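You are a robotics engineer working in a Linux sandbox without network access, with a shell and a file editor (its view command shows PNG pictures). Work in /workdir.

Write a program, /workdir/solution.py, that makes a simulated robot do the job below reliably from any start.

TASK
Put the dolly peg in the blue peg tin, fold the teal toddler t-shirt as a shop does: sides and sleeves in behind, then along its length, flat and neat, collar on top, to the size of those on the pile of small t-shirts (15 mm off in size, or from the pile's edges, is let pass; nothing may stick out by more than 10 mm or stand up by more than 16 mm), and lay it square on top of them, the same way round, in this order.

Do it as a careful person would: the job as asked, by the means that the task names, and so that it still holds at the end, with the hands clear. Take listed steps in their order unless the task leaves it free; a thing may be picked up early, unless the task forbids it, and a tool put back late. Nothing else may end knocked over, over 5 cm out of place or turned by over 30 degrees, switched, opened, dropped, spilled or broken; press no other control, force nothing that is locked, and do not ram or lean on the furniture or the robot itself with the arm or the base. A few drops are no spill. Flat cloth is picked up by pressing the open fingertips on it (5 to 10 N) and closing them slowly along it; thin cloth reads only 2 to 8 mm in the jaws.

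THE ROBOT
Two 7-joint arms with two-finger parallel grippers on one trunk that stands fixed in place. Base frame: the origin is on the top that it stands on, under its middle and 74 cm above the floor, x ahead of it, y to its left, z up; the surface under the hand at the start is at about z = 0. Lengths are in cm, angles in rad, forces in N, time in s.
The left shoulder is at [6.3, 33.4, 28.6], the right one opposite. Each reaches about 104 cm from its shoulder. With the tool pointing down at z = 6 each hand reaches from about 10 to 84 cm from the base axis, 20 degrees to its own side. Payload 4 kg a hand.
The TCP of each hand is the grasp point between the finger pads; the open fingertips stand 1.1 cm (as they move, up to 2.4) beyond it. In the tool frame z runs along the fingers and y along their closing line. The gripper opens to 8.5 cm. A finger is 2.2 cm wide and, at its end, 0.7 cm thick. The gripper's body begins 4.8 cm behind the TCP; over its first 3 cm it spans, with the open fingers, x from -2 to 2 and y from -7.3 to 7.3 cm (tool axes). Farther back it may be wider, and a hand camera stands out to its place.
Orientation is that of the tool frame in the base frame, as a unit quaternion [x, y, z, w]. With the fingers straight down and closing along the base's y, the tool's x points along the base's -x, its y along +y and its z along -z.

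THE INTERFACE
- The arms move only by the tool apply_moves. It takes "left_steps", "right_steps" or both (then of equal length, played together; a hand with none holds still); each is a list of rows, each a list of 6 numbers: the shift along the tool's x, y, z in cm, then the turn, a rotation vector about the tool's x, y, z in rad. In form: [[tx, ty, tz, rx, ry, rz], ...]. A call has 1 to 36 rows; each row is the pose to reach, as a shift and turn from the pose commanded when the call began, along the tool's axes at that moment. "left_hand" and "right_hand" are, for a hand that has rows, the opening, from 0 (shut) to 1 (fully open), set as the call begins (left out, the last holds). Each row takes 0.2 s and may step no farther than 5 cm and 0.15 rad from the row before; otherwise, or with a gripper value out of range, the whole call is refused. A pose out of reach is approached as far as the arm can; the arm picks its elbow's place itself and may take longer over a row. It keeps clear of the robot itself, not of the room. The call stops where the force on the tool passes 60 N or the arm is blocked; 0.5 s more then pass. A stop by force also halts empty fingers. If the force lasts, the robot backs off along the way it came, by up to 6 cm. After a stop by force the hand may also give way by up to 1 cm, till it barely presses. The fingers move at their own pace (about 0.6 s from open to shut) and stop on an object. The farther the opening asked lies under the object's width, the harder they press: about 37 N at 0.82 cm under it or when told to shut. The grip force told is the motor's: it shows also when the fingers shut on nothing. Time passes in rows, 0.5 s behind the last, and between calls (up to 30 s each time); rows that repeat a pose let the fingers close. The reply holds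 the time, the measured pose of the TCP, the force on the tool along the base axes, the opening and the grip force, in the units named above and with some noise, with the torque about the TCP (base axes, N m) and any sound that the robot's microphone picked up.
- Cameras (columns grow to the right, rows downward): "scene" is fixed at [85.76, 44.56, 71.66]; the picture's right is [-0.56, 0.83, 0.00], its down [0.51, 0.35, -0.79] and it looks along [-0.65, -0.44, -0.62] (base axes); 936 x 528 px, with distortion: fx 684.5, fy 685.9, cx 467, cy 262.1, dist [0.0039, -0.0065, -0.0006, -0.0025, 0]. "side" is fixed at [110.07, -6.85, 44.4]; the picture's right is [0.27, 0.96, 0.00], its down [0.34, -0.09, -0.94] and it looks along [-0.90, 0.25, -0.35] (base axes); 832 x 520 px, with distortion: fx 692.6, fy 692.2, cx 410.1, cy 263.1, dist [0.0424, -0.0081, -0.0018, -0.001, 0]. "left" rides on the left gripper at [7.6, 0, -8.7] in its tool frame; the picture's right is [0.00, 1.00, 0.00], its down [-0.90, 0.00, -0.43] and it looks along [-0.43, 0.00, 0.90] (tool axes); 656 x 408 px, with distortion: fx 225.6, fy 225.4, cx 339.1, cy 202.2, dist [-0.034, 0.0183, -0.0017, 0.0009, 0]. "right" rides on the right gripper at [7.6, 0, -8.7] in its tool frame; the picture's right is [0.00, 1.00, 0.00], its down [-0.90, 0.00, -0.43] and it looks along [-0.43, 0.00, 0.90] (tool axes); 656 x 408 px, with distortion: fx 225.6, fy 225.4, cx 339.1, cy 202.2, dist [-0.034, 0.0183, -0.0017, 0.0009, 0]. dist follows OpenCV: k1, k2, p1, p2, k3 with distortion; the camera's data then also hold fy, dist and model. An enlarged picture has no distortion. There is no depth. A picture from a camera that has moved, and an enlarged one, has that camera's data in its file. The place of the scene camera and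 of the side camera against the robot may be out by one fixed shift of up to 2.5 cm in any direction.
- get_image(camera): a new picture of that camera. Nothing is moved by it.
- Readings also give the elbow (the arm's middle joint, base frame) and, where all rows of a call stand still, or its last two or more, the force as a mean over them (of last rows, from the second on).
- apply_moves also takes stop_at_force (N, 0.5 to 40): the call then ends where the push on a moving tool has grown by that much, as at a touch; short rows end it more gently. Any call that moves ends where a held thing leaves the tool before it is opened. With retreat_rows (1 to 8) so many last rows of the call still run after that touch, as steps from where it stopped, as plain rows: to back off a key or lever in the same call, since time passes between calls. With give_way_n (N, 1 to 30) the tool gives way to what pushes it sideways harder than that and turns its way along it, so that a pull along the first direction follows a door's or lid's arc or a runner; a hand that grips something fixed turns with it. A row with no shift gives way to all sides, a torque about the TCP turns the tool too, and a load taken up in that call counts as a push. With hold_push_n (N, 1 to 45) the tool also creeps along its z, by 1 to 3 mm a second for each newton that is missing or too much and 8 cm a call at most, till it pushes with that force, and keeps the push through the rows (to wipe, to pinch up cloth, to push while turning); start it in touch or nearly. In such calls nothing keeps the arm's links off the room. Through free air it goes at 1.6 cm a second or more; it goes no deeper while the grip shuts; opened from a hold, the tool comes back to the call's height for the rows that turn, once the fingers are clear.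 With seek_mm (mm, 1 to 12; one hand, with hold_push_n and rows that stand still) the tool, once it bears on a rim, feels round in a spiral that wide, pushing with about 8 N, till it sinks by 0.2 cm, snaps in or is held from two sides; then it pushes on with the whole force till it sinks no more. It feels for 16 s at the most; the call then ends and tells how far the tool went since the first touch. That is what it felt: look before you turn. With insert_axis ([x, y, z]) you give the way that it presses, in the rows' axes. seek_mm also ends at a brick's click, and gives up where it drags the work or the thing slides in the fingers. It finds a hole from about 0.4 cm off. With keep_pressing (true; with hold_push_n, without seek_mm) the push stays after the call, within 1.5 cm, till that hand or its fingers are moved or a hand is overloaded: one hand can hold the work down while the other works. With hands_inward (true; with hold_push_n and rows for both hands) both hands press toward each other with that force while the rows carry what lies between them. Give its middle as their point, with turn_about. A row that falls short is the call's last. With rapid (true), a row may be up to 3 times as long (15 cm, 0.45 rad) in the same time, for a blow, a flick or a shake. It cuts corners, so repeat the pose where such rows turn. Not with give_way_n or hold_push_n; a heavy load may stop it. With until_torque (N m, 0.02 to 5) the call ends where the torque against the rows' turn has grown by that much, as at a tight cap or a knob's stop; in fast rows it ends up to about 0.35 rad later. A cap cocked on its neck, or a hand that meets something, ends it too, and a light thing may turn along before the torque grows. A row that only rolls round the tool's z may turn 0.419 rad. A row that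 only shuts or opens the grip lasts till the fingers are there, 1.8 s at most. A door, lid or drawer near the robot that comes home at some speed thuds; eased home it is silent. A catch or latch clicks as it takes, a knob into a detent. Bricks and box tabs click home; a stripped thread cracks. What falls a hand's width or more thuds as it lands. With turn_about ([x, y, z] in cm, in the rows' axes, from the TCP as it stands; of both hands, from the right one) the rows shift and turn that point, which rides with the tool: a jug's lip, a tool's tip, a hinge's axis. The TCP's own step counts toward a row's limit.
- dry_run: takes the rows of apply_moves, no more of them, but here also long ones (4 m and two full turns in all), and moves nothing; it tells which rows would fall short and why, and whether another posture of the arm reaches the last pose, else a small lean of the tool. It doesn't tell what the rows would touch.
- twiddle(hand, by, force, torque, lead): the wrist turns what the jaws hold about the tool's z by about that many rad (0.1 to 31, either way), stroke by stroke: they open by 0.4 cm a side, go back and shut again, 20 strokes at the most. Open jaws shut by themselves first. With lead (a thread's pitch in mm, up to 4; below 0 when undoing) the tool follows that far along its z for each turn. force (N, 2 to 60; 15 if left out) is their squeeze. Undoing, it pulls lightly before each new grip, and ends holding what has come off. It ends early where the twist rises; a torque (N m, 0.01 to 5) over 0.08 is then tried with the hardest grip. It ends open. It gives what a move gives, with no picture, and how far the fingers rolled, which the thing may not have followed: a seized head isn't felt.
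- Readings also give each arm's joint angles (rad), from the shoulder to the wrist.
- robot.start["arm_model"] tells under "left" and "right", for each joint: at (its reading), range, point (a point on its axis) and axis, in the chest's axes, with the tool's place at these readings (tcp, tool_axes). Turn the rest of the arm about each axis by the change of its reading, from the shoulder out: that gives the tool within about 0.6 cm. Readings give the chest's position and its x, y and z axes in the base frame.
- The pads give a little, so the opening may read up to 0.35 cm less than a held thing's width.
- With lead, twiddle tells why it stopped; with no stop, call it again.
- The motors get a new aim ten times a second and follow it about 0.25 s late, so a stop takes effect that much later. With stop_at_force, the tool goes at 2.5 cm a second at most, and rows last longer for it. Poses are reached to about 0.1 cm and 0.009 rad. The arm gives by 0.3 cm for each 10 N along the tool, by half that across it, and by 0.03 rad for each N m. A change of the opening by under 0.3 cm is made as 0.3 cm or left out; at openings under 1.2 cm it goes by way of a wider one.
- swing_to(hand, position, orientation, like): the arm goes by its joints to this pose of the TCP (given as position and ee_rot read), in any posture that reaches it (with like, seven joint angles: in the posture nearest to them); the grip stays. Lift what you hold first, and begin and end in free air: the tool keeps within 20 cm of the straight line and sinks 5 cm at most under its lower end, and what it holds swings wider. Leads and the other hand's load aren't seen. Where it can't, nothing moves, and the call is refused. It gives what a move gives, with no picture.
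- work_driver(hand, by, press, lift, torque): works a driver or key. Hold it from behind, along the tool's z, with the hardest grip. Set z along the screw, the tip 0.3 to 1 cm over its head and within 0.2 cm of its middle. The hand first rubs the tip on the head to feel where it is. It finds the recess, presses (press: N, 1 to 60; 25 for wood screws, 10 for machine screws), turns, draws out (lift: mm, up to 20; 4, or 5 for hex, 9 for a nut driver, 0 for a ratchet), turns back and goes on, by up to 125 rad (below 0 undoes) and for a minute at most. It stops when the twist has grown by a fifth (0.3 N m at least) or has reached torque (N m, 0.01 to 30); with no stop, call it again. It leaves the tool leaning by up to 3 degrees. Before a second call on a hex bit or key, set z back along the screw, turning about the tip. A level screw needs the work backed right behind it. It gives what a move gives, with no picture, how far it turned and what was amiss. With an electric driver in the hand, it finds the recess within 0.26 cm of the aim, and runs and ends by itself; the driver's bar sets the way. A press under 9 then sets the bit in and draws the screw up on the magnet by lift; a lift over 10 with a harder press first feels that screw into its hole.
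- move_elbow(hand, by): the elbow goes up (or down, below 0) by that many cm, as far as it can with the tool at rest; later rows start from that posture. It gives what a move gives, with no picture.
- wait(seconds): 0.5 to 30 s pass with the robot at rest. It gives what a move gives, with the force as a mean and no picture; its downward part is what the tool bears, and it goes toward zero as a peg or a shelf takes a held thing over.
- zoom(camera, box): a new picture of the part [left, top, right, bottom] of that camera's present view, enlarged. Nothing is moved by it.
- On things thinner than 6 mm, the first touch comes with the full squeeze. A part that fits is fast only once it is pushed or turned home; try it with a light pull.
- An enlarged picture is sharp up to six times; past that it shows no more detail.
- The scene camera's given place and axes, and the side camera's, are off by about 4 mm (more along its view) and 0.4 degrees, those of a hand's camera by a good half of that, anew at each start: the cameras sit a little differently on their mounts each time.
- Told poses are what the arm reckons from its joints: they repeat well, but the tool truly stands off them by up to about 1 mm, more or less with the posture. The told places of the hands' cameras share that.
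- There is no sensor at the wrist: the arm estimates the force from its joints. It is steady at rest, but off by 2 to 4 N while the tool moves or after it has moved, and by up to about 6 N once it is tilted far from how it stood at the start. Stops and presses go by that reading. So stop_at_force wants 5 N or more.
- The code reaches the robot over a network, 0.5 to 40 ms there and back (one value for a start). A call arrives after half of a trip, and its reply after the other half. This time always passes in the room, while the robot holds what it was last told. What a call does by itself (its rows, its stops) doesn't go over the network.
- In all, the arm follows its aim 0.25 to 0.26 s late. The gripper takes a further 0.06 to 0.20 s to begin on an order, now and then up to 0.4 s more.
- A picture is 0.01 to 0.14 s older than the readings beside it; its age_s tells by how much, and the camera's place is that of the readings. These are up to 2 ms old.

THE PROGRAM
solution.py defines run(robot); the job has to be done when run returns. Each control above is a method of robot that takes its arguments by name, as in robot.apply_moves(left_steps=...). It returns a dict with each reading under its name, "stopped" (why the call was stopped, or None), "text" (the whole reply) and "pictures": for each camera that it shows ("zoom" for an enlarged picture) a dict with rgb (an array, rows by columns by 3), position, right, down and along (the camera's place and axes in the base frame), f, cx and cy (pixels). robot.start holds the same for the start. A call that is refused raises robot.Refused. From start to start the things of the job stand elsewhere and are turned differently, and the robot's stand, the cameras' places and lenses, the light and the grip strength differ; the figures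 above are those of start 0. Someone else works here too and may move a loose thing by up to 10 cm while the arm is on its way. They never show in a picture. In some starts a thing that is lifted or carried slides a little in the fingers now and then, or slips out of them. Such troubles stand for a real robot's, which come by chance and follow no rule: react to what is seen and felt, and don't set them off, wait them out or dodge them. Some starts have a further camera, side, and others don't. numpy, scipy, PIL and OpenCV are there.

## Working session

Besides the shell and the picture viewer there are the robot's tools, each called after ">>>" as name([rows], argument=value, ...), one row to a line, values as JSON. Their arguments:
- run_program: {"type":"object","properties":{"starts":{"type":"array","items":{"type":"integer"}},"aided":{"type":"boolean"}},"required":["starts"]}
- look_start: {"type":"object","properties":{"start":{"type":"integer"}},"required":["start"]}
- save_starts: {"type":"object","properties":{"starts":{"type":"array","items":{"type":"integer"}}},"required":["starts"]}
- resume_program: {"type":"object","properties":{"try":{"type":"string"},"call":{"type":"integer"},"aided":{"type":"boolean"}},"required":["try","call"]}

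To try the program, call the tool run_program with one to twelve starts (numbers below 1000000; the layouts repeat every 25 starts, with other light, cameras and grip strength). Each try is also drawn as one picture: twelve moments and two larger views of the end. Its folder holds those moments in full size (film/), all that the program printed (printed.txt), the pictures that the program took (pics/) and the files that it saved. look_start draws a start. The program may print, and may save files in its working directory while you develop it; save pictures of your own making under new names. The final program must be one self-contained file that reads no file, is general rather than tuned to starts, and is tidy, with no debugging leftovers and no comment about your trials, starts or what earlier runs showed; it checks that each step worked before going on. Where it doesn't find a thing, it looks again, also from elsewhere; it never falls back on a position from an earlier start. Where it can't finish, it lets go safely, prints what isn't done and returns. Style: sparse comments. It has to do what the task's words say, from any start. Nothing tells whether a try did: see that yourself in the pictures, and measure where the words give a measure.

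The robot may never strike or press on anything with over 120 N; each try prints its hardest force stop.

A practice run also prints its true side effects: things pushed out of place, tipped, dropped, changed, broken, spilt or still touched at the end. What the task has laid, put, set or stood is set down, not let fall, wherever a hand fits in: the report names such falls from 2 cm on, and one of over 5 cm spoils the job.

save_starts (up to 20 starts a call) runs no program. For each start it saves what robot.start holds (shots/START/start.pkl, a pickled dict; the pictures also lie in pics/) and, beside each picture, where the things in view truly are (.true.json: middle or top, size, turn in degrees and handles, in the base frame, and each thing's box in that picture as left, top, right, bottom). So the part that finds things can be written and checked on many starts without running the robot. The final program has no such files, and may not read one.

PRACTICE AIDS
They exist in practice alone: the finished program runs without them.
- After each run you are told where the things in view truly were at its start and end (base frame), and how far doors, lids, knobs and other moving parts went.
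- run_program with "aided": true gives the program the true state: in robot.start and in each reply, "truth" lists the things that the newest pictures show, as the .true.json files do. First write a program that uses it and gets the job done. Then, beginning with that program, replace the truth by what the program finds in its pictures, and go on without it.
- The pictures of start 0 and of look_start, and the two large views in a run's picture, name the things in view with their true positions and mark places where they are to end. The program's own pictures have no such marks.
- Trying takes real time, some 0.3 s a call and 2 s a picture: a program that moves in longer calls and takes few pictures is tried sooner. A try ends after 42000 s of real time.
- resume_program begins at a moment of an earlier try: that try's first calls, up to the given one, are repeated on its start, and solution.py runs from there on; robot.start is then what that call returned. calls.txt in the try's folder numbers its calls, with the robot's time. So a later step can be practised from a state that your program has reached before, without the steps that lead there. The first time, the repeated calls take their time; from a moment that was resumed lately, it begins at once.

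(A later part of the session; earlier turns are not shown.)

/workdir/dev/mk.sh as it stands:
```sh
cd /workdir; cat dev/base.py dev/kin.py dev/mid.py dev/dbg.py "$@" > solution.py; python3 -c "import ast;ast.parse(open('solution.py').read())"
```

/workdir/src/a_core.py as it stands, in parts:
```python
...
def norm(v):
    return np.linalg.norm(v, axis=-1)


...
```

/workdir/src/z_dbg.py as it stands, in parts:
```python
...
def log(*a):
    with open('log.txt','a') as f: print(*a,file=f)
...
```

View /workdir/v/s.jpg

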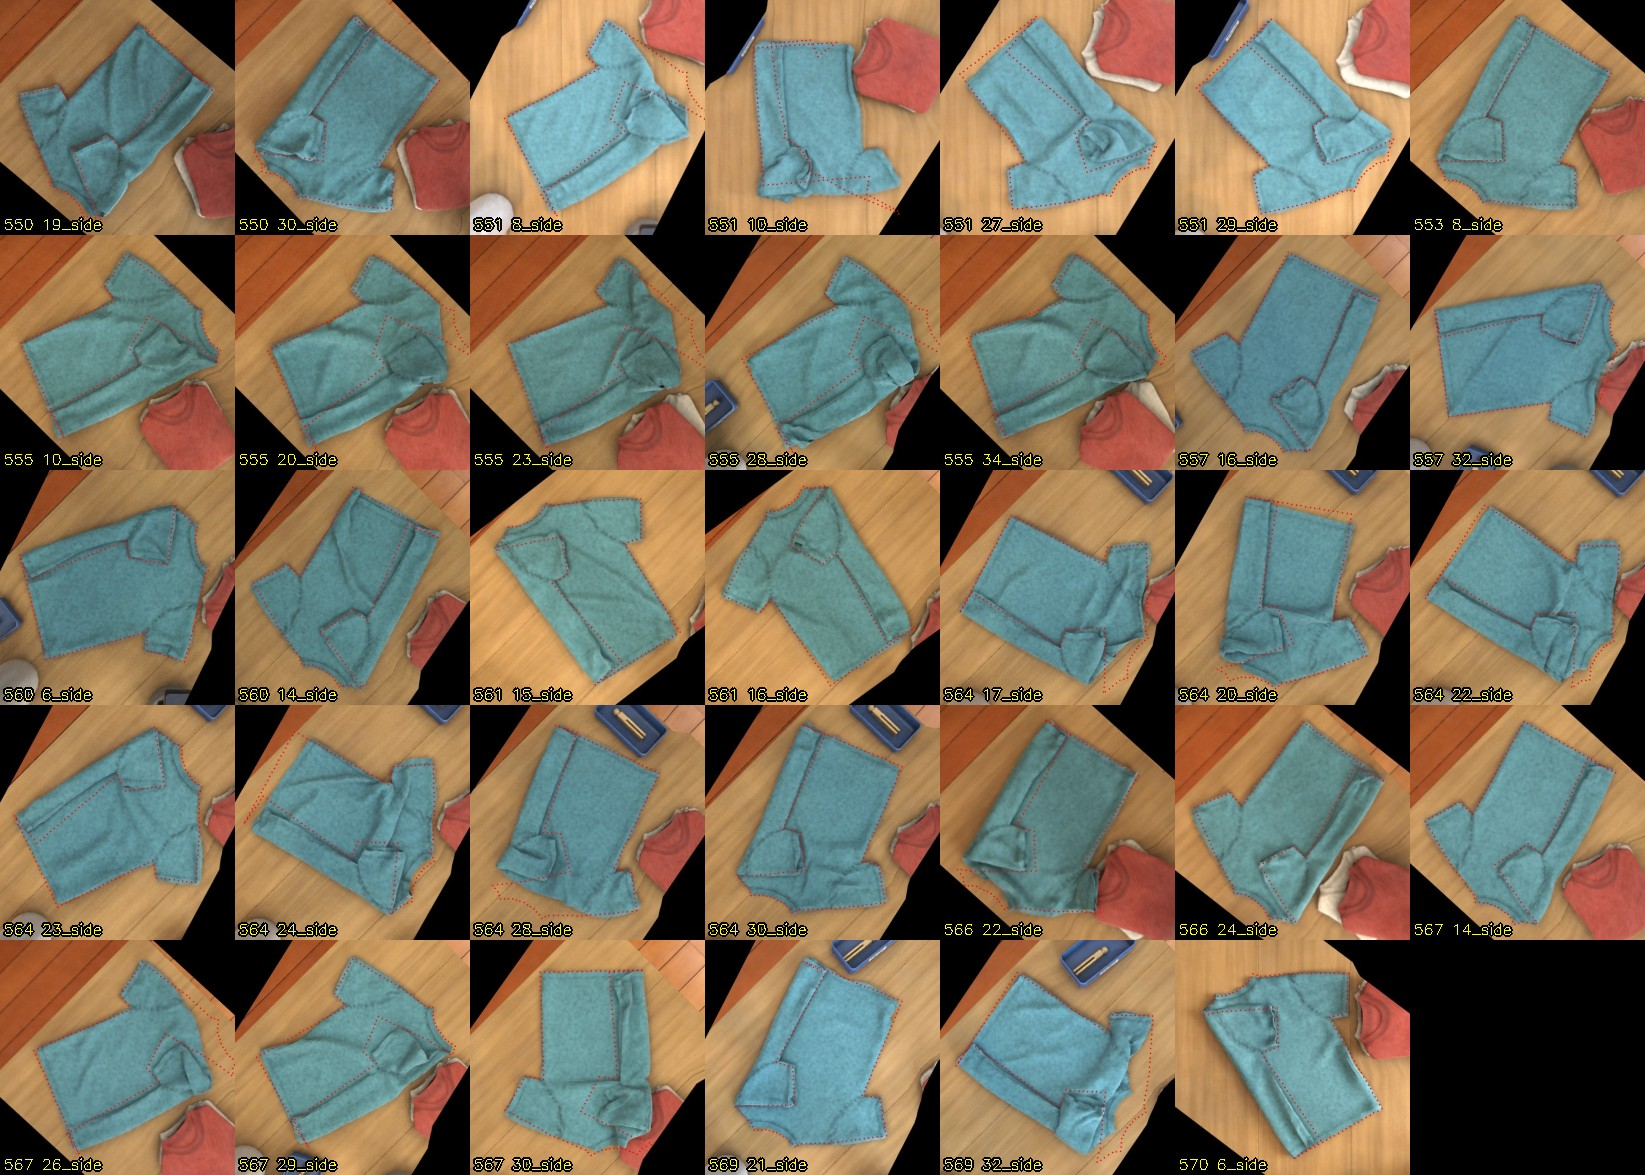

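```bash
cd /workdir && cat > dev/flop.py <<'E'
import sys,glob,re,ast,numpy as np,math
for run in sys.argv[1].split(','):
  for d in sorted(glob.glob(f'/workdir/runs/{run}_start*')):
    T=open(d+'/log.txt').read(); parts=re.split(r'\n(?=\[[^\n]*SEE )',T)
    def st(p):
        t=re.search(r'tee (\[\[.*?\]\]) neck (\[.*?\])',p); a=re.search(r'print (\d+)',p); l=re.search(r'lie \[(.*?)\] ([-\d]+) crease ([-\d.]+) ([-\d.]+) misfit ([\d.]+)',p)
        return t and l and dict(c=np.array(eval(t.group(1))),neck=np.array(eval(t.group(2))),pr=int(a.group(1)),cen=np.array(eval(l.group(1))),ang=float(l.group(2)),cr=float(l.group(3)),mis=float(l.group(5)),n=re.search(r'SEE (\d+)',p).group(1),stage=re.search(r'SEE \d+ (\w+)',p).group(1))
    prev='-'
    for a,b in zip(parts[1:],parts[2:]):
        mv=re.findall(r'\nMOVE (\w+)',a); was,prev=prev,(mv or ['-'])[-1]
        if not mv or mv[-1] not in('side','open') or 'carry True' not in a: continue
        A,B=st(a),st(b)
        if not A or not B: continue
        pl=re.findall(r'pinch True (\{.*?\})(.*)',a)[-1]; P=ast.literal_eval(pl[0]); Q=ast.literal_eval(re.findall(r'carry True (\{.*?\})',a)[-1])
        W=dict(zip(('left','right'),map(float,re.findall(r' w([\d.]+) ',pl[1]))))
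        who={s:int(np.argmin(np.linalg.norm(A['c'][:,:2]-P[s][:2],axis=1))) for s in P}
        if max(who.values())<2: prev='hem'; continue
        h=[s for s in who if who[s]<2]
        if not h: continue
        h=h[0]; c=[s for s in who if s!=h][0]; free=1-who[h]; an=math.radians(B['ang'])
        loc=lambda p:np.array([(p[:2]-B['cen'])@[math.sin(an),-math.cos(an)],(p[:2]-B['cen'])@[math.cos(an),math.sin(an)]])
        l=loc(B['c'][free]); miss=np.hypot(abs(l[0])-14.5,l[1]+18.5)
        cuffd=np.linalg.norm(A['c'][who[c],:2]-P[c][:2]); d0=np.linalg.norm(np.subtract(P[h][:2],P[c][:2]))
        neck=np.linalg.norm(B['neck'][:2]-B['c'][:2,:2].mean(0))
        print((re.findall(r'VAR (\S+ \S+)',a) or ['- -'])[-1].ljust(8),run,d[-3:],B['n'].rjust(2),was.ljust(5),mv[-1],'UP  ' if A['pr']>12 else 'down',h[0],f"turn {Q[h][3]-P[h][3]:5.1f} ang {B['ang']:4.0f} w {W[h]:.2f} {W[c]:.2f} cuffd {cuffd:.1f} z {A['c'][who[c],2]} d0 {d0:.1f} lean {np.hypot(*Q[c][4:]):.2f} | tuck {miss:4.1f} neck {neck:.1f} z{B['neck'][2]} mis {B['mis']}",'FLOP' if neck<34.5 else '')
E
python3 dev/flop.py 037 | cut -c10-; python3 dev/flop.py 036 | awk '{k=$1" "$2; n[k]++; if($NF=="FLOP")f[k]++; for(i=1;i<=NF;i++){if($i=="tuck"&&$(i+1)>2.5)t[k]++; if($i=="neck")s[k]=s[k]" "$(i+1)}} END{for(k in n)print k,n[k],"flop",f[k]+0,"tuck",t[k]+0,s[k]}' | sort
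```

```text
037 550 10 hem   open down r turn   2.2 ang  147 w 0.23 0.32 cuffd 1.3 z 0.1 d0 24.3 lean 0.25 | tuck  0.2 neck 29.8 z0.4 mis 0.75 FLOP
037 550 12 hem   open UP   r turn   2.6 ang  151 w 0.29 0.23 cuffd 4.0 z 0.1 d0 22.5 lean 0.24 | tuck  0.9 neck 33.0 z0.2 mis 0.96 FLOP
037 550 13 open  open down r turn  -0.3 ang  150 w 0.23 0.32 cuffd 4.4 z 2.1 d0 22.6 lean 0.24 | tuck  0.2 neck 23.1 z1.6 mis 0.84 FLOP
037 550 15 hem   open UP   r turn   2.2 ang  153 w 0.23 0.23 cuffd 2.8 z 0.2 d0 27.3 lean 0.25 | tuck  0.7 neck 33.8 z0.2 mis 0.61 FLOP
037 550 17 hem   open UP   r turn   2.6 ang  152 w 0.23 0.29 cuffd 3.1 z 0.5 d0 27.1 lean 0.24 | tuck  0.3 neck 34.4 z0.2 mis 0.62 FLOP
037 550 19 hem   side UP   r turn   2.5 ang  137 w 0.23 0.23 cuffd 1.9 z 0.1 d0 24.8 lean 0.70 | tuck  0.5 neck 36.6 z0.2 mis 0.35 
037 550 28 hem   open down r turn   2.2 ang  150 w 0.23 0.29 cuffd 5.0 z 0.1 d0 23.4 lean 0.25 | tuck  0.1 neck 26.8 z0.2 mis 0.83 FLOP
037 550 30 hem   side UP   r turn   2.1 ang  144 w 0.23 0.23 cuffd 2.2 z 0.6 d0 26.0 lean 0.70 | tuck  0.2 neck 37.4 z0.4 mis 0.36 
037 551  7 hem   open down l turn  -2.0 ang  194 w 0.26 0.33 cuffd 2.6 z 1.0 d0 25.5 lean 0.25 | tuck  0.4 neck 34.8 z0.2 mis 0.59 
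037 551  8 open  side down l turn   2.0 ang  298 w 0.23 0.33 cuffd 2.2 z 1.5 d0 25.8 lean 0.70 | tuck  0.7 neck 31.5 z0.1 mis 1.16 FLOP
037 551  9 side  open down l turn  -2.1 ang  188 w 0.26 0.20 cuffd 2.5 z 0.4 d0 25.6 lean 0.25 | tuck  0.4 neck 35.6 z0.2 mis 0.47 
037 551 10 open  side down r turn   0.1 ang  274 w 0.23 0.26 cuffd 2.6 z 0.7 d0 26.3 lean 0.70 | tuck 21.0 neck 30.2 z0.2 mis 1.23 FLOP
037 551 14 hem   open down r turn   2.0 ang  153 w 0.23 0.20 cuffd 0.7 z 0.1 d0 25.4 lean 0.25 | tuck  1.8 neck 36.8 z0.2 mis 0.4 
037 551 17 hem   open UP   l turn  -1.8 ang  208 w 0.20 0.36 cuffd 2.1 z 1.2 d0 27.6 lean 0.16 | tuck  4.7 neck 36.3 z0.2 mis 0.51 
037 551 18 open  open down l turn  -0.4 ang  200 w 0.23 0.23 cuffd 2.3 z 0.6 d0 26.3 lean 0.25 | tuck  1.8 neck 35.2 z0.2 mis 0.72 
037 551 19 open  open down l turn   0.6 ang  215 w 0.26 0.43 cuffd 2.6 z 0.3 d0 23.2 lean 0.13 | tuck  2.0 neck 26.4 z0.2 mis 0.62 FLOP
037 551 21 hem   open UP   l turn  -1.7 ang  214 w 0.23 0.33 cuffd 4.1 z 1.4 d0 26.6 lean 0.16 | tuck  3.8 neck 35.2 z0.2 mis 0.64 
037 551 24 hem   open UP   l turn  -1.7 ang  215 w 0.23 0.23 cuffd 4.0 z 1.2 d0 24.1 lean 0.17 | tuck  1.0 neck 32.1 z0.3 mis 0.72 FLOP
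037 551 26 hem   open UP   l turn  -1.6 ang  212 w 0.23 0.23 cuffd 1.6 z 0.2 d0 26.0 lean 0.15 | tuck  1.6 neck 35.8 z0.2 mis 0.66 
037 551 27 open  side down l turn  -0.1 ang  217 w 0.23 0.20 cuffd 1.1 z 0.1 d0 23.3 lean 0.70 | tuck  2.1 neck 35.6 z0.2 mis 0.64 
037 551 28 side  open down l turn   0.3 ang  217 w 0.20 0.33 cuffd 2.5 z 1.1 d0 23.3 lean 0.16 | tuck  1.2 neck 35.8 z0.2 mis 0.32 
037 551 29 open  side down l turn  -0.2 ang  223 w 0.23 0.26 cuffd 1.4 z 1.3 d0 25.5 lean 0.69 | tuck  1.5 neck 35.9 z0.2 mis 0.43 
037 553  7 hem   open down r turn  -0.0 ang   25 w 0.20 0.33 cuffd 3.3 z 2.8 d0 26.6 lean 0.26 | tuck  0.5 neck 36.8 z0.2 mis 0.32 
037 553  8 open  side down r turn   2.5 ang  149 w 0.20 0.20 cuffd 2.6 z 0.3 d0 25.6 lean 0.70 | tuck  0.6 neck 37.1 z0.2 mis 0.3 
037 555  8 side  open down l turn  -0.8 ang  233 w 0.29 0.14 cuffd 1.7 z 2.8 d0 21.8 lean 0.16 | tuck  1.8 neck 30.0 z0.5 mis 0.82 FLOP
037 555 10 hem   side UP   l turn  -0.4 ang  295 w 0.25 0.29 cuffd 2.6 z 0.1 d0 25.1 lean 0.70 | tuck  0.6 neck 37.3 z0.2 mis 0.26 
037 555 18 hem   open UP   l turn  -1.5 ang  222 w 0.22 0.25 cuffd 1.6 z 0.1 d0 26.0 lean 0.20 | tuck  3.1 neck 28.9 z0.2 mis 0.69 FLOP
037 555 20 hem   side UP   l turn  -0.3 ang  296 w 0.25 0.25 cuffd 2.8 z 0.6 d0 26.3 lean 0.69 | tuck  0.6 neck 31.5 z0.2 mis 0.97 FLOP
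037 555 21 side  open down l turn  -1.7 ang  207 w 0.40 0.32 cuffd 2.5 z 0.1 d0 24.3 lean 0.25 | tuck  0.6 neck 30.9 z0.5 mis 0.53 FLOP
037 555 23 hem   side UP   l turn  -0.3 ang  292 w 0.25 0.25 cuffd 2.8 z 0.4 d0 26.5 lean 0.70 | tuck  0.3 neck 30.5 z0.2 mis 1.04 FLOP
037 555 24 side  open down l turn  -1.7 ang  206 w 0.40 0.29 cuffd 2.5 z 0.3 d0 26.0 lean 0.25 | tuck  0.6 neck 32.1 z2.6 mis 0.38 FLOP
037 555 26 hem   open UP   l turn  -1.6 ang  225 w 0.25 0.25 cuffd 2.7 z 0.6 d0 26.5 lean 0.16 | tuck  5.0 neck 30.1 z0.2 mis 0.49 FLOP
037 555 28 hem   side UP   l turn  -0.3 ang  299 w 0.36 0.25 cuffd 2.7 z 0.9 d0 26.1 lean 0.70 | tuck  1.9 neck 30.4 z0.2 mis 1.09 FLOP
037 555 29 side  open down l turn  -1.8 ang  205 w 0.25 0.25 cuffd 2.9 z 0.1 d0 25.8 lean 0.25 | tuck  1.1 neck 30.8 z1.2 mis 0.61 FLOP
037 555 34 hem   side UP   l turn  -0.4 ang  292 w 0.25 0.29 cuffd 2.8 z 0.8 d0 26.0 lean 0.70 | tuck  0.8 neck 36.7 z0.2 mis 0.44 
037 557  7 hem   open UP   r turn   2.6 ang  146 w 0.25 0.29 cuffd 2.3 z 0.1 d0 24.4 lean 0.25 | tuck  0.2 neck 29.8 z0.2 mis 0.45 FLOP
037 557  9 hem   open UP   r turn   2.7 ang  146 w 0.25 0.44 cuffd 2.4 z 0.2 d0 23.5 lean 0.24 | tuck  0.7 neck 31.8 z0.2 mis 0.52 FLOP
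037 557 11 hem   open UP   r turn   2.8 ang  150 w 0.29 0.40 cuffd 2.0 z 0.1 d0 22.2 lean 0.25 | tuck  1.5 neck 25.0 z0.2 mis 0.64 FLOP
037 557 13 hem   open UP   r turn   2.3 ang  146 w 0.25 0.40 cuffd 2.7 z 1.6 d0 26.9 lean 0.25 | tuck  0.9 neck 35.7 z0.2 mis 0.57 
037 557 15 hem   open UP   r turn   2.2 ang  153 w 0.25 0.32 cuffd 2.6 z 2.2 d0 27.4 lean 0.25 | tuck  0.8 neck 36.2 z0.2 mis 0.3 
037 557 16 open  side down r turn  -0.3 ang  152 w 0.29 0.25 cuffd 2.6 z 0.6 d0 24.5 lean 0.70 | tuck  0.4 neck 37.3 z0.2 mis 0.26 
037 557 32 hem   side down l turn  -0.6 ang  277 w 0.21 0.32 cuffd 1.4 z 1.3 d0 26.2 lean 0.69 | tuck  0.3 neck 37.1 z0.2 mis 0.3 
037 560  6 hung  side down l turn  -0.3 ang  284 w 0.25 0.21 cuffd 2.6 z 0.9 d0 26.7 lean 0.70 | tuck  0.1 neck 37.3 z0.2 mis 0.23 
037 560  8 strip open down l turn   0.7 ang  310 w 0.29 0.29 cuffd 9.1 z 3.5 d0 25.2 lean 0.23 | tuck  9.0 neck 34.2 z0.2 mis 1.01 FLOP
037 560 14 hem   side UP   r turn   2.8 ang  149 w 0.25 0.32 cuffd 2.6 z 0.4 d0 26.6 lean 0.69 | tuck  1.2 neck 37.4 z0.2 mis 0.25 
037 561 10 hem   open UP   r turn   1.7 ang  157 w 0.21 0.23 cuffd 2.3 z 0.1 d0 22.6 lean 0.25 | tuck  0.3 neck 29.0 z0.2 mis 0.99 FLOP
037 561 12 hem   open UP   r turn  -1.0 ang    9 w 0.23 0.29 cuffd 2.3 z 0.1 d0 24.8 lean 0.12 | tuck  5.5 neck 36.2 z0.2 mis 0.72 
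037 561 13 open  open down l turn  -2.3 ang  218 w 0.23 0.29 cuffd 2.7 z 1.9 d0 26.3 lean 0.25 | tuck  4.3 neck 26.5 z0.5 mis 0.83 FLOP
037 561 15 hem   side UP   r turn   0.0 ang   32 w 0.36 0.23 cuffd 2.2 z 1.0 d0 26.3 lean 0.62 | tuck  1.0 neck 36.8 z0.2 mis 0.2 
037 561 16 side  side down r turn   0.2 ang   35 w 0.29 0.23 cuffd 2.9 z 0.3 d0 26.2 lean 0.70 | tuck  2.6 neck 35.9 z0.2 mis 0.36 
037 561 32 hem   open UP   r turn   2.0 ang  150 w 0.23 0.29 cuffd 0.9 z 0.1 d0 22.7 lean 0.03 | tuck  0.9 neck 27.4 z0.2 mis 0.85 FLOP
037 561 34 hem   open UP   r turn  -0.8 ang    8 w 0.21 0.36 cuffd 4.5 z 1.5 d0 26.3 lean 0.10 | tuck  0.7 neck 33.0 z0.2 mis 0.67 FLOP
037 561 36 hem   open down r turn   0.1 ang   67 w 0.21 0.23 cuffd 0.8 z 0.1 d0 24.1 lean 0.20 | tuck  0.4 neck 36.9 z0.2 mis 0.33 
037 564  7 hem   open down r turn   2.8 ang  159 w 0.24 0.27 cuffd 1.7 z 0.1 d0 26.3 lean 0.31 | tuck  0.2 neck 36.9 z0.2 mis 0.33 
037 564  9 side  open down r turn  -2.5 ang   10 w 0.24 0.19 cuffd 1.6 z 0.5 d0 26.1 lean 0.03 | tuck  3.7 neck 36.3 z0.2 mis 0.52 
037 564 10 open  open down l turn  -2.1 ang  232 w 0.24 0.32 cuffd 2.1 z 0.6 d0 26.5 lean 0.23 | tuck  0.4 neck 33.1 z0.2 mis 0.46 FLOP
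037 564 12 hem   open UP   r turn   2.4 ang  161 w 0.19 0.27 cuffd 2.4 z 0.1 d0 23.8 lean 0.25 | tuck  0.9 neck 31.1 z0.2 mis 0.68 FLOP
037 564 14 hem   open UP   r turn   0.3 ang   23 w 0.24 0.35 cuffd 4.5 z 3.0 d0 26.2 lean 0.26 | tuck  0.9 neck 35.2 z0.4 mis 0.65 
037 564 15 open  open down r turn  -0.3 ang   22 w 0.24 0.43 cuffd 1.7 z 1.4 d0 28.2 lean 0.25 | tuck  0.6 neck 34.8 z0.9 mis 0.58 
037 564 16 open  open down r turn  -0.3 ang   19 w 0.24 0.43 cuffd 1.7 z 1.3 d0 27.9 lean 0.25 | tuck  0.6 neck 35.9 z0.7 mis 0.38 
037 564 17 open  side down l turn  -2.2 ang  242 w 0.19 0.24 cuffd 2.3 z 0.5 d0 25.3 lean 0.69 | tuck  0.8 neck 32.7 z2.1 mis 0.88 FLOP
037 564 18 side  open down l turn  -0.6 ang  219 w 0.24 0.19 cuffd 2.1 z 1.3 d0 25.9 lean 0.25 | tuck  0.5 neck 34.0 z0.2 mis 0.48 FLOP
037 564 20 hem   side UP   r turn   2.4 ang  171 w 0.24 0.27 cuffd 1.4 z 0.1 d0 24.9 lean 0.70 | tuck  2.8 neck 35.5 z0.4 mis 0.75 
037 564 21 side  open down r turn  -2.9 ang   15 w 0.27 0.19 cuffd 2.6 z 0.5 d0 23.1 lean 0.08 | tuck  1.6 neck 34.1 z0.2 mis 0.43 FLOP
037 564 22 open  side down l turn  -2.1 ang  238 w 0.19 0.32 cuffd 2.0 z 1.1 d0 24.8 lean 0.69 | tuck  1.6 neck 35.5 z0.2 mis 0.66 
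037 564 23 side  side down l turn   0.8 ang  296 w 0.24 0.16 cuffd 2.4 z 0.9 d0 24.0 lean 0.70 | tuck  1.6 neck 35.6 z0.2 mis 0.36 
037 564 24 side  side down l turn  -0.7 ang  241 w 0.24 0.24 cuffd 2.4 z 0.7 d0 26.0 lean 0.67 | tuck  3.9 neck 32.8 z0.2 mis 1.04 FLOP
037 564 25 side  open down l turn  -1.1 ang  192 w 0.24 0.19 cuffd 2.2 z 1.3 d0 21.5 lean 0.25 | tuck  1.8 neck 33.3 z0.2 mis 0.54 FLOP
037 564 28 hem   side UP   r turn   2.2 ang  155 w 0.19 0.24 cuffd 2.3 z 0.4 d0 27.6 lean 0.70 | tuck  0.3 neck 30.5 z0.2 mis 0.98 FLOP
037 564 29 side  open down r turn  -2.6 ang   17 w 0.24 0.24 cuffd 2.0 z 0.1 d0 25.0 lean 0.06 | tuck  1.2 neck 35.9 z0.2 mis 0.3 
037 564 30 open  side down r turn   2.7 ang  157 w 0.19 0.24 cuffd 2.4 z 0.9 d0 24.7 lean 0.70 | tuck  1.2 neck 36.6 z0.3 mis 0.19 
037 566  7 hem   open UP   r turn   0.6 ang   17 w 0.28 0.16 cuffd 1.9 z 0.3 d0 25.3 lean 0.34 | tuck  5.0 neck 33.3 z0.2 mis 0.61 FLOP
037 566 11 hem   open down l turn  -1.5 ang  231 w 0.20 0.36 cuffd 3.9 z 1.7 d0 27.9 lean 0.25 | tuck  0.6 neck 29.4 z2.0 mis 0.81 FLOP
037 566 14 hem   open UP   r turn   2.7 ang  157 w 0.20 0.28 cuffd 3.9 z 0.1 d0 23.5 lean 0.25 | tuck  1.0 neck 29.4 z0.2 mis 1.1 FLOP
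037 566 16 hem   open UP   r turn   0.4 ang   24 w 0.24 0.20 cuffd 3.5 z 0.1 d0 23.5 lean 0.25 | tuck  1.4 neck 27.3 z0.2 mis 0.75 FLOP
037 566 18 hem   open down r turn  -0.0 ang   18 w 0.28 0.36 cuffd 1.1 z 3.3 d0 25.3 lean 0.25 | tuck  1.4 neck 36.5 z0.2 mis 0.43 
037 566 21 hem   open down r turn  -0.2 ang   20 w 0.28 0.40 cuffd 1.2 z 0.1 d0 24.7 lean 0.25 | tuck  1.6 neck 36.2 z0.2 mis 0.5 
037 566 22 open  side down r turn   2.6 ang  149 w 0.28 0.24 cuffd 2.0 z 0.6 d0 26.4 lean 0.70 | tuck  0.6 neck 34.3 z0.2 mis 0.71 FLOP
037 566 23 side  open down r turn  -2.3 ang   27 w 0.24 0.24 cuffd 2.3 z 4.3 d0 26.2 lean 0.14 | tuck  3.1 neck 36.7 z0.2 mis 0.44 
037 566 24 open  side down r turn   1.8 ang  144 w 0.40 0.36 cuffd 2.3 z 0.6 d0 26.8 lean 0.70 | tuck  0.4 neck 37.1 z0.2 mis 0.24 
037 567 10 hem   open UP   l turn  -1.5 ang  221 w 0.24 0.24 cuffd 1.2 z 0.5 d0 25.5 lean 0.15 | tuck  0.7 neck 31.9 z0.2 mis 0.59 FLOP
037 567 12 hem   open UP   r turn   2.2 ang  146 w 0.24 0.24 cuffd 1.3 z 0.1 d0 24.1 lean 0.25 | tuck  1.0 neck 26.4 z1.3 mis 0.59 FLOP
037 567 14 hem   side UP   r turn   2.6 ang  151 w 0.28 0.36 cuffd 2.7 z 0.6 d0 26.1 lean 0.70 | tuck  0.1 neck 37.0 z0.2 mis 0.19 
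037 567 24 hem   open down l turn  -1.6 ang  223 w 0.20 0.24 cuffd 0.8 z 0.1 d0 24.1 lean 0.25 | tuck  2.7 neck 25.3 z0.2 mis 0.86 FLOP
037 567 26 hem   side UP   l turn  -0.5 ang  294 w 0.20 0.20 cuffd 2.7 z 0.5 d0 27.1 lean 0.69 | tuck  1.0 neck 29.9 z0.2 mis 1.09 FLOP
037 567 27 side  open down l turn  -1.6 ang  216 w 0.24 0.20 cuffd 2.7 z 0.3 d0 25.3 lean 0.26 | tuck  0.4 neck 33.6 z1.8 mis 0.34 FLOP
037 567 29 hem   side UP   l turn  -0.4 ang  300 w 0.24 0.24 cuffd 2.5 z 0.5 d0 25.4 lean 0.70 | tuck  1.9 neck 36.8 z0.2 mis 0.52 
037 567 30 side  side down l turn  -2.3 ang  181 w 0.36 0.20 cuffd 3.0 z 0.3 d0 24.6 lean 0.69 | tuck  0.6 neck 35.1 z1.8 mis 0.48 
037 569  9 hem   open UP   r turn   2.9 ang  156 w 0.25 0.28 cuffd 3.9 z 0.1 d0 24.3 lean 0.24 | tuck  0.9 neck 28.5 z0.3 mis 0.7 FLOP
037 569 11 hem   open UP   r turn   2.5 ang  152 w 0.20 0.25 cuffd 4.5 z 0.1 d0 24.4 lean 0.25 | tuck  0.6 neck 27.0 z0.5 mis 0.67 FLOP
037 569 13 hem   open UP   r turn   2.9 ang  153 w 0.25 0.31 cuffd 1.9 z 0.1 d0 22.9 lean 0.25 | tuck  0.1 neck 36.4 z0.3 mis 0.36 
037 569 15 hem   open UP   r turn   3.0 ang  151 w 0.25 0.17 cuffd 4.0 z 0.1 d0 22.1 lean 0.25 | tuck  0.4 neck 32.9 z0.2 mis 0.85 FLOP
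037 569 17 hem   open UP   r turn   2.8 ang  148 w 0.28 0.25 cuffd 2.5 z 0.1 d0 23.3 lean 0.25 | tuck  2.4 neck 34.8 z0.2 mis 0.57 
037 569 18 open  open down r turn   0.5 ang  164 w 0.25 0.17 cuffd 2.3 z 0.2 d0 24.8 lean 0.25 | tuck  5.1 neck 33.1 z0.2 mis 0.49 FLOP
037 569 20 hem   open UP   r turn   3.0 ang  150 w 0.20 0.31 cuffd 2.6 z 0.8 d0 24.5 lean 0.25 | tuck  2.5 neck 35.0 z0.2 mis 0.43 
037 569 21 open  side down r turn   0.4 ang  158 w 0.20 0.20 cuffd 2.2 z 0.5 d0 25.6 lean 0.70 | tuck  0.5 neck 36.8 z0.2 mis 0.28 
037 569 32 hem   side down l turn  -2.0 ang  237 w 0.25 0.17 cuffd 2.9 z 0.3 d0 26.1 lean 0.70 | tuck  1.2 neck 32.1 z0.2 mis 1.41 FLOP
037 570  6 hung  side down r turn   0.1 ang   30 w 0.30 0.23 cuffd 2.4 z 1.1 d0 26.3 lean 0.70 | tuck  0.3 neck 37.1 z0.2 mis 0.2 
0 10 13 flop 4 tuck 5  36.3 27.4 34.7 36.6 27.0 36.9 30.5 35.6 34.6 34.1 34.6 36.8 35.8
0 5 15 flop 3 tuck 7  35.2 36.4 36.7 32.9 35.8 36.0 34.5 36.4 34.0 35.1 37.0 35.9 35.1 36.1 36.5
0.13 5 16 flop 3 tuck 3  37.0 36.2 37.1 35.6 35.8 35.3 25.0 36.2 35.9 37.3 36.0 36.2 35.6 34.3 35.9 32.7
0.26 10 15 flop 9 tuck 3  33.6 36.3 31.0 36.8 35.7 34.2 29.2 28.5 34.7 31.3 36.6 20.3 34.7 29.6 32.8
0.26 5 16 flop 9 tuck 3  36.9 34.7 36.5 32.7 29.3 36.5 26.0 33.6 28.4 36.6 28.0 31.5 34.8 32.4 36.5 30.2
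0.38 5 14 flop 10 tuck 3  33.5 34.9 28.9 33.5 26.1 30.4 26.1 30.9 35.5 31.1 35.1 28.6 36.0 22.5
```

```bash
cd /workdir; wc -l src/*; cat src/mk.sh; cat src/v2.txt
```

```text
   263 src/a_core.py
   267 src/b_see.py
   153 src/c_shirt.py
   232 src/d_plan.py
    50 src/e10.py
    27 src/e8.py
    86 src/e9.py
   177 src/e_work.py
   189 src/f_peg.py
   315 src/g_fold.py
    20 src/h_run.py
     1 src/mk.sh
    30 src/v1.txt
     1 src/v2.txt
    24 src/v3.txt
    56 src/x1.txt
    28 src/x2.txt
    18 src/x3.txt
    34 src/x4.txt
    28 src/z_dbg.py
  1999 total
cd /workdir/src; cat [a-y]_*.py z_dbg.py "$@" > ../solution.py; python3 -c "import ast;ast.parse(open('../solution.py').read())"
LIMIT=(34,7000)
```

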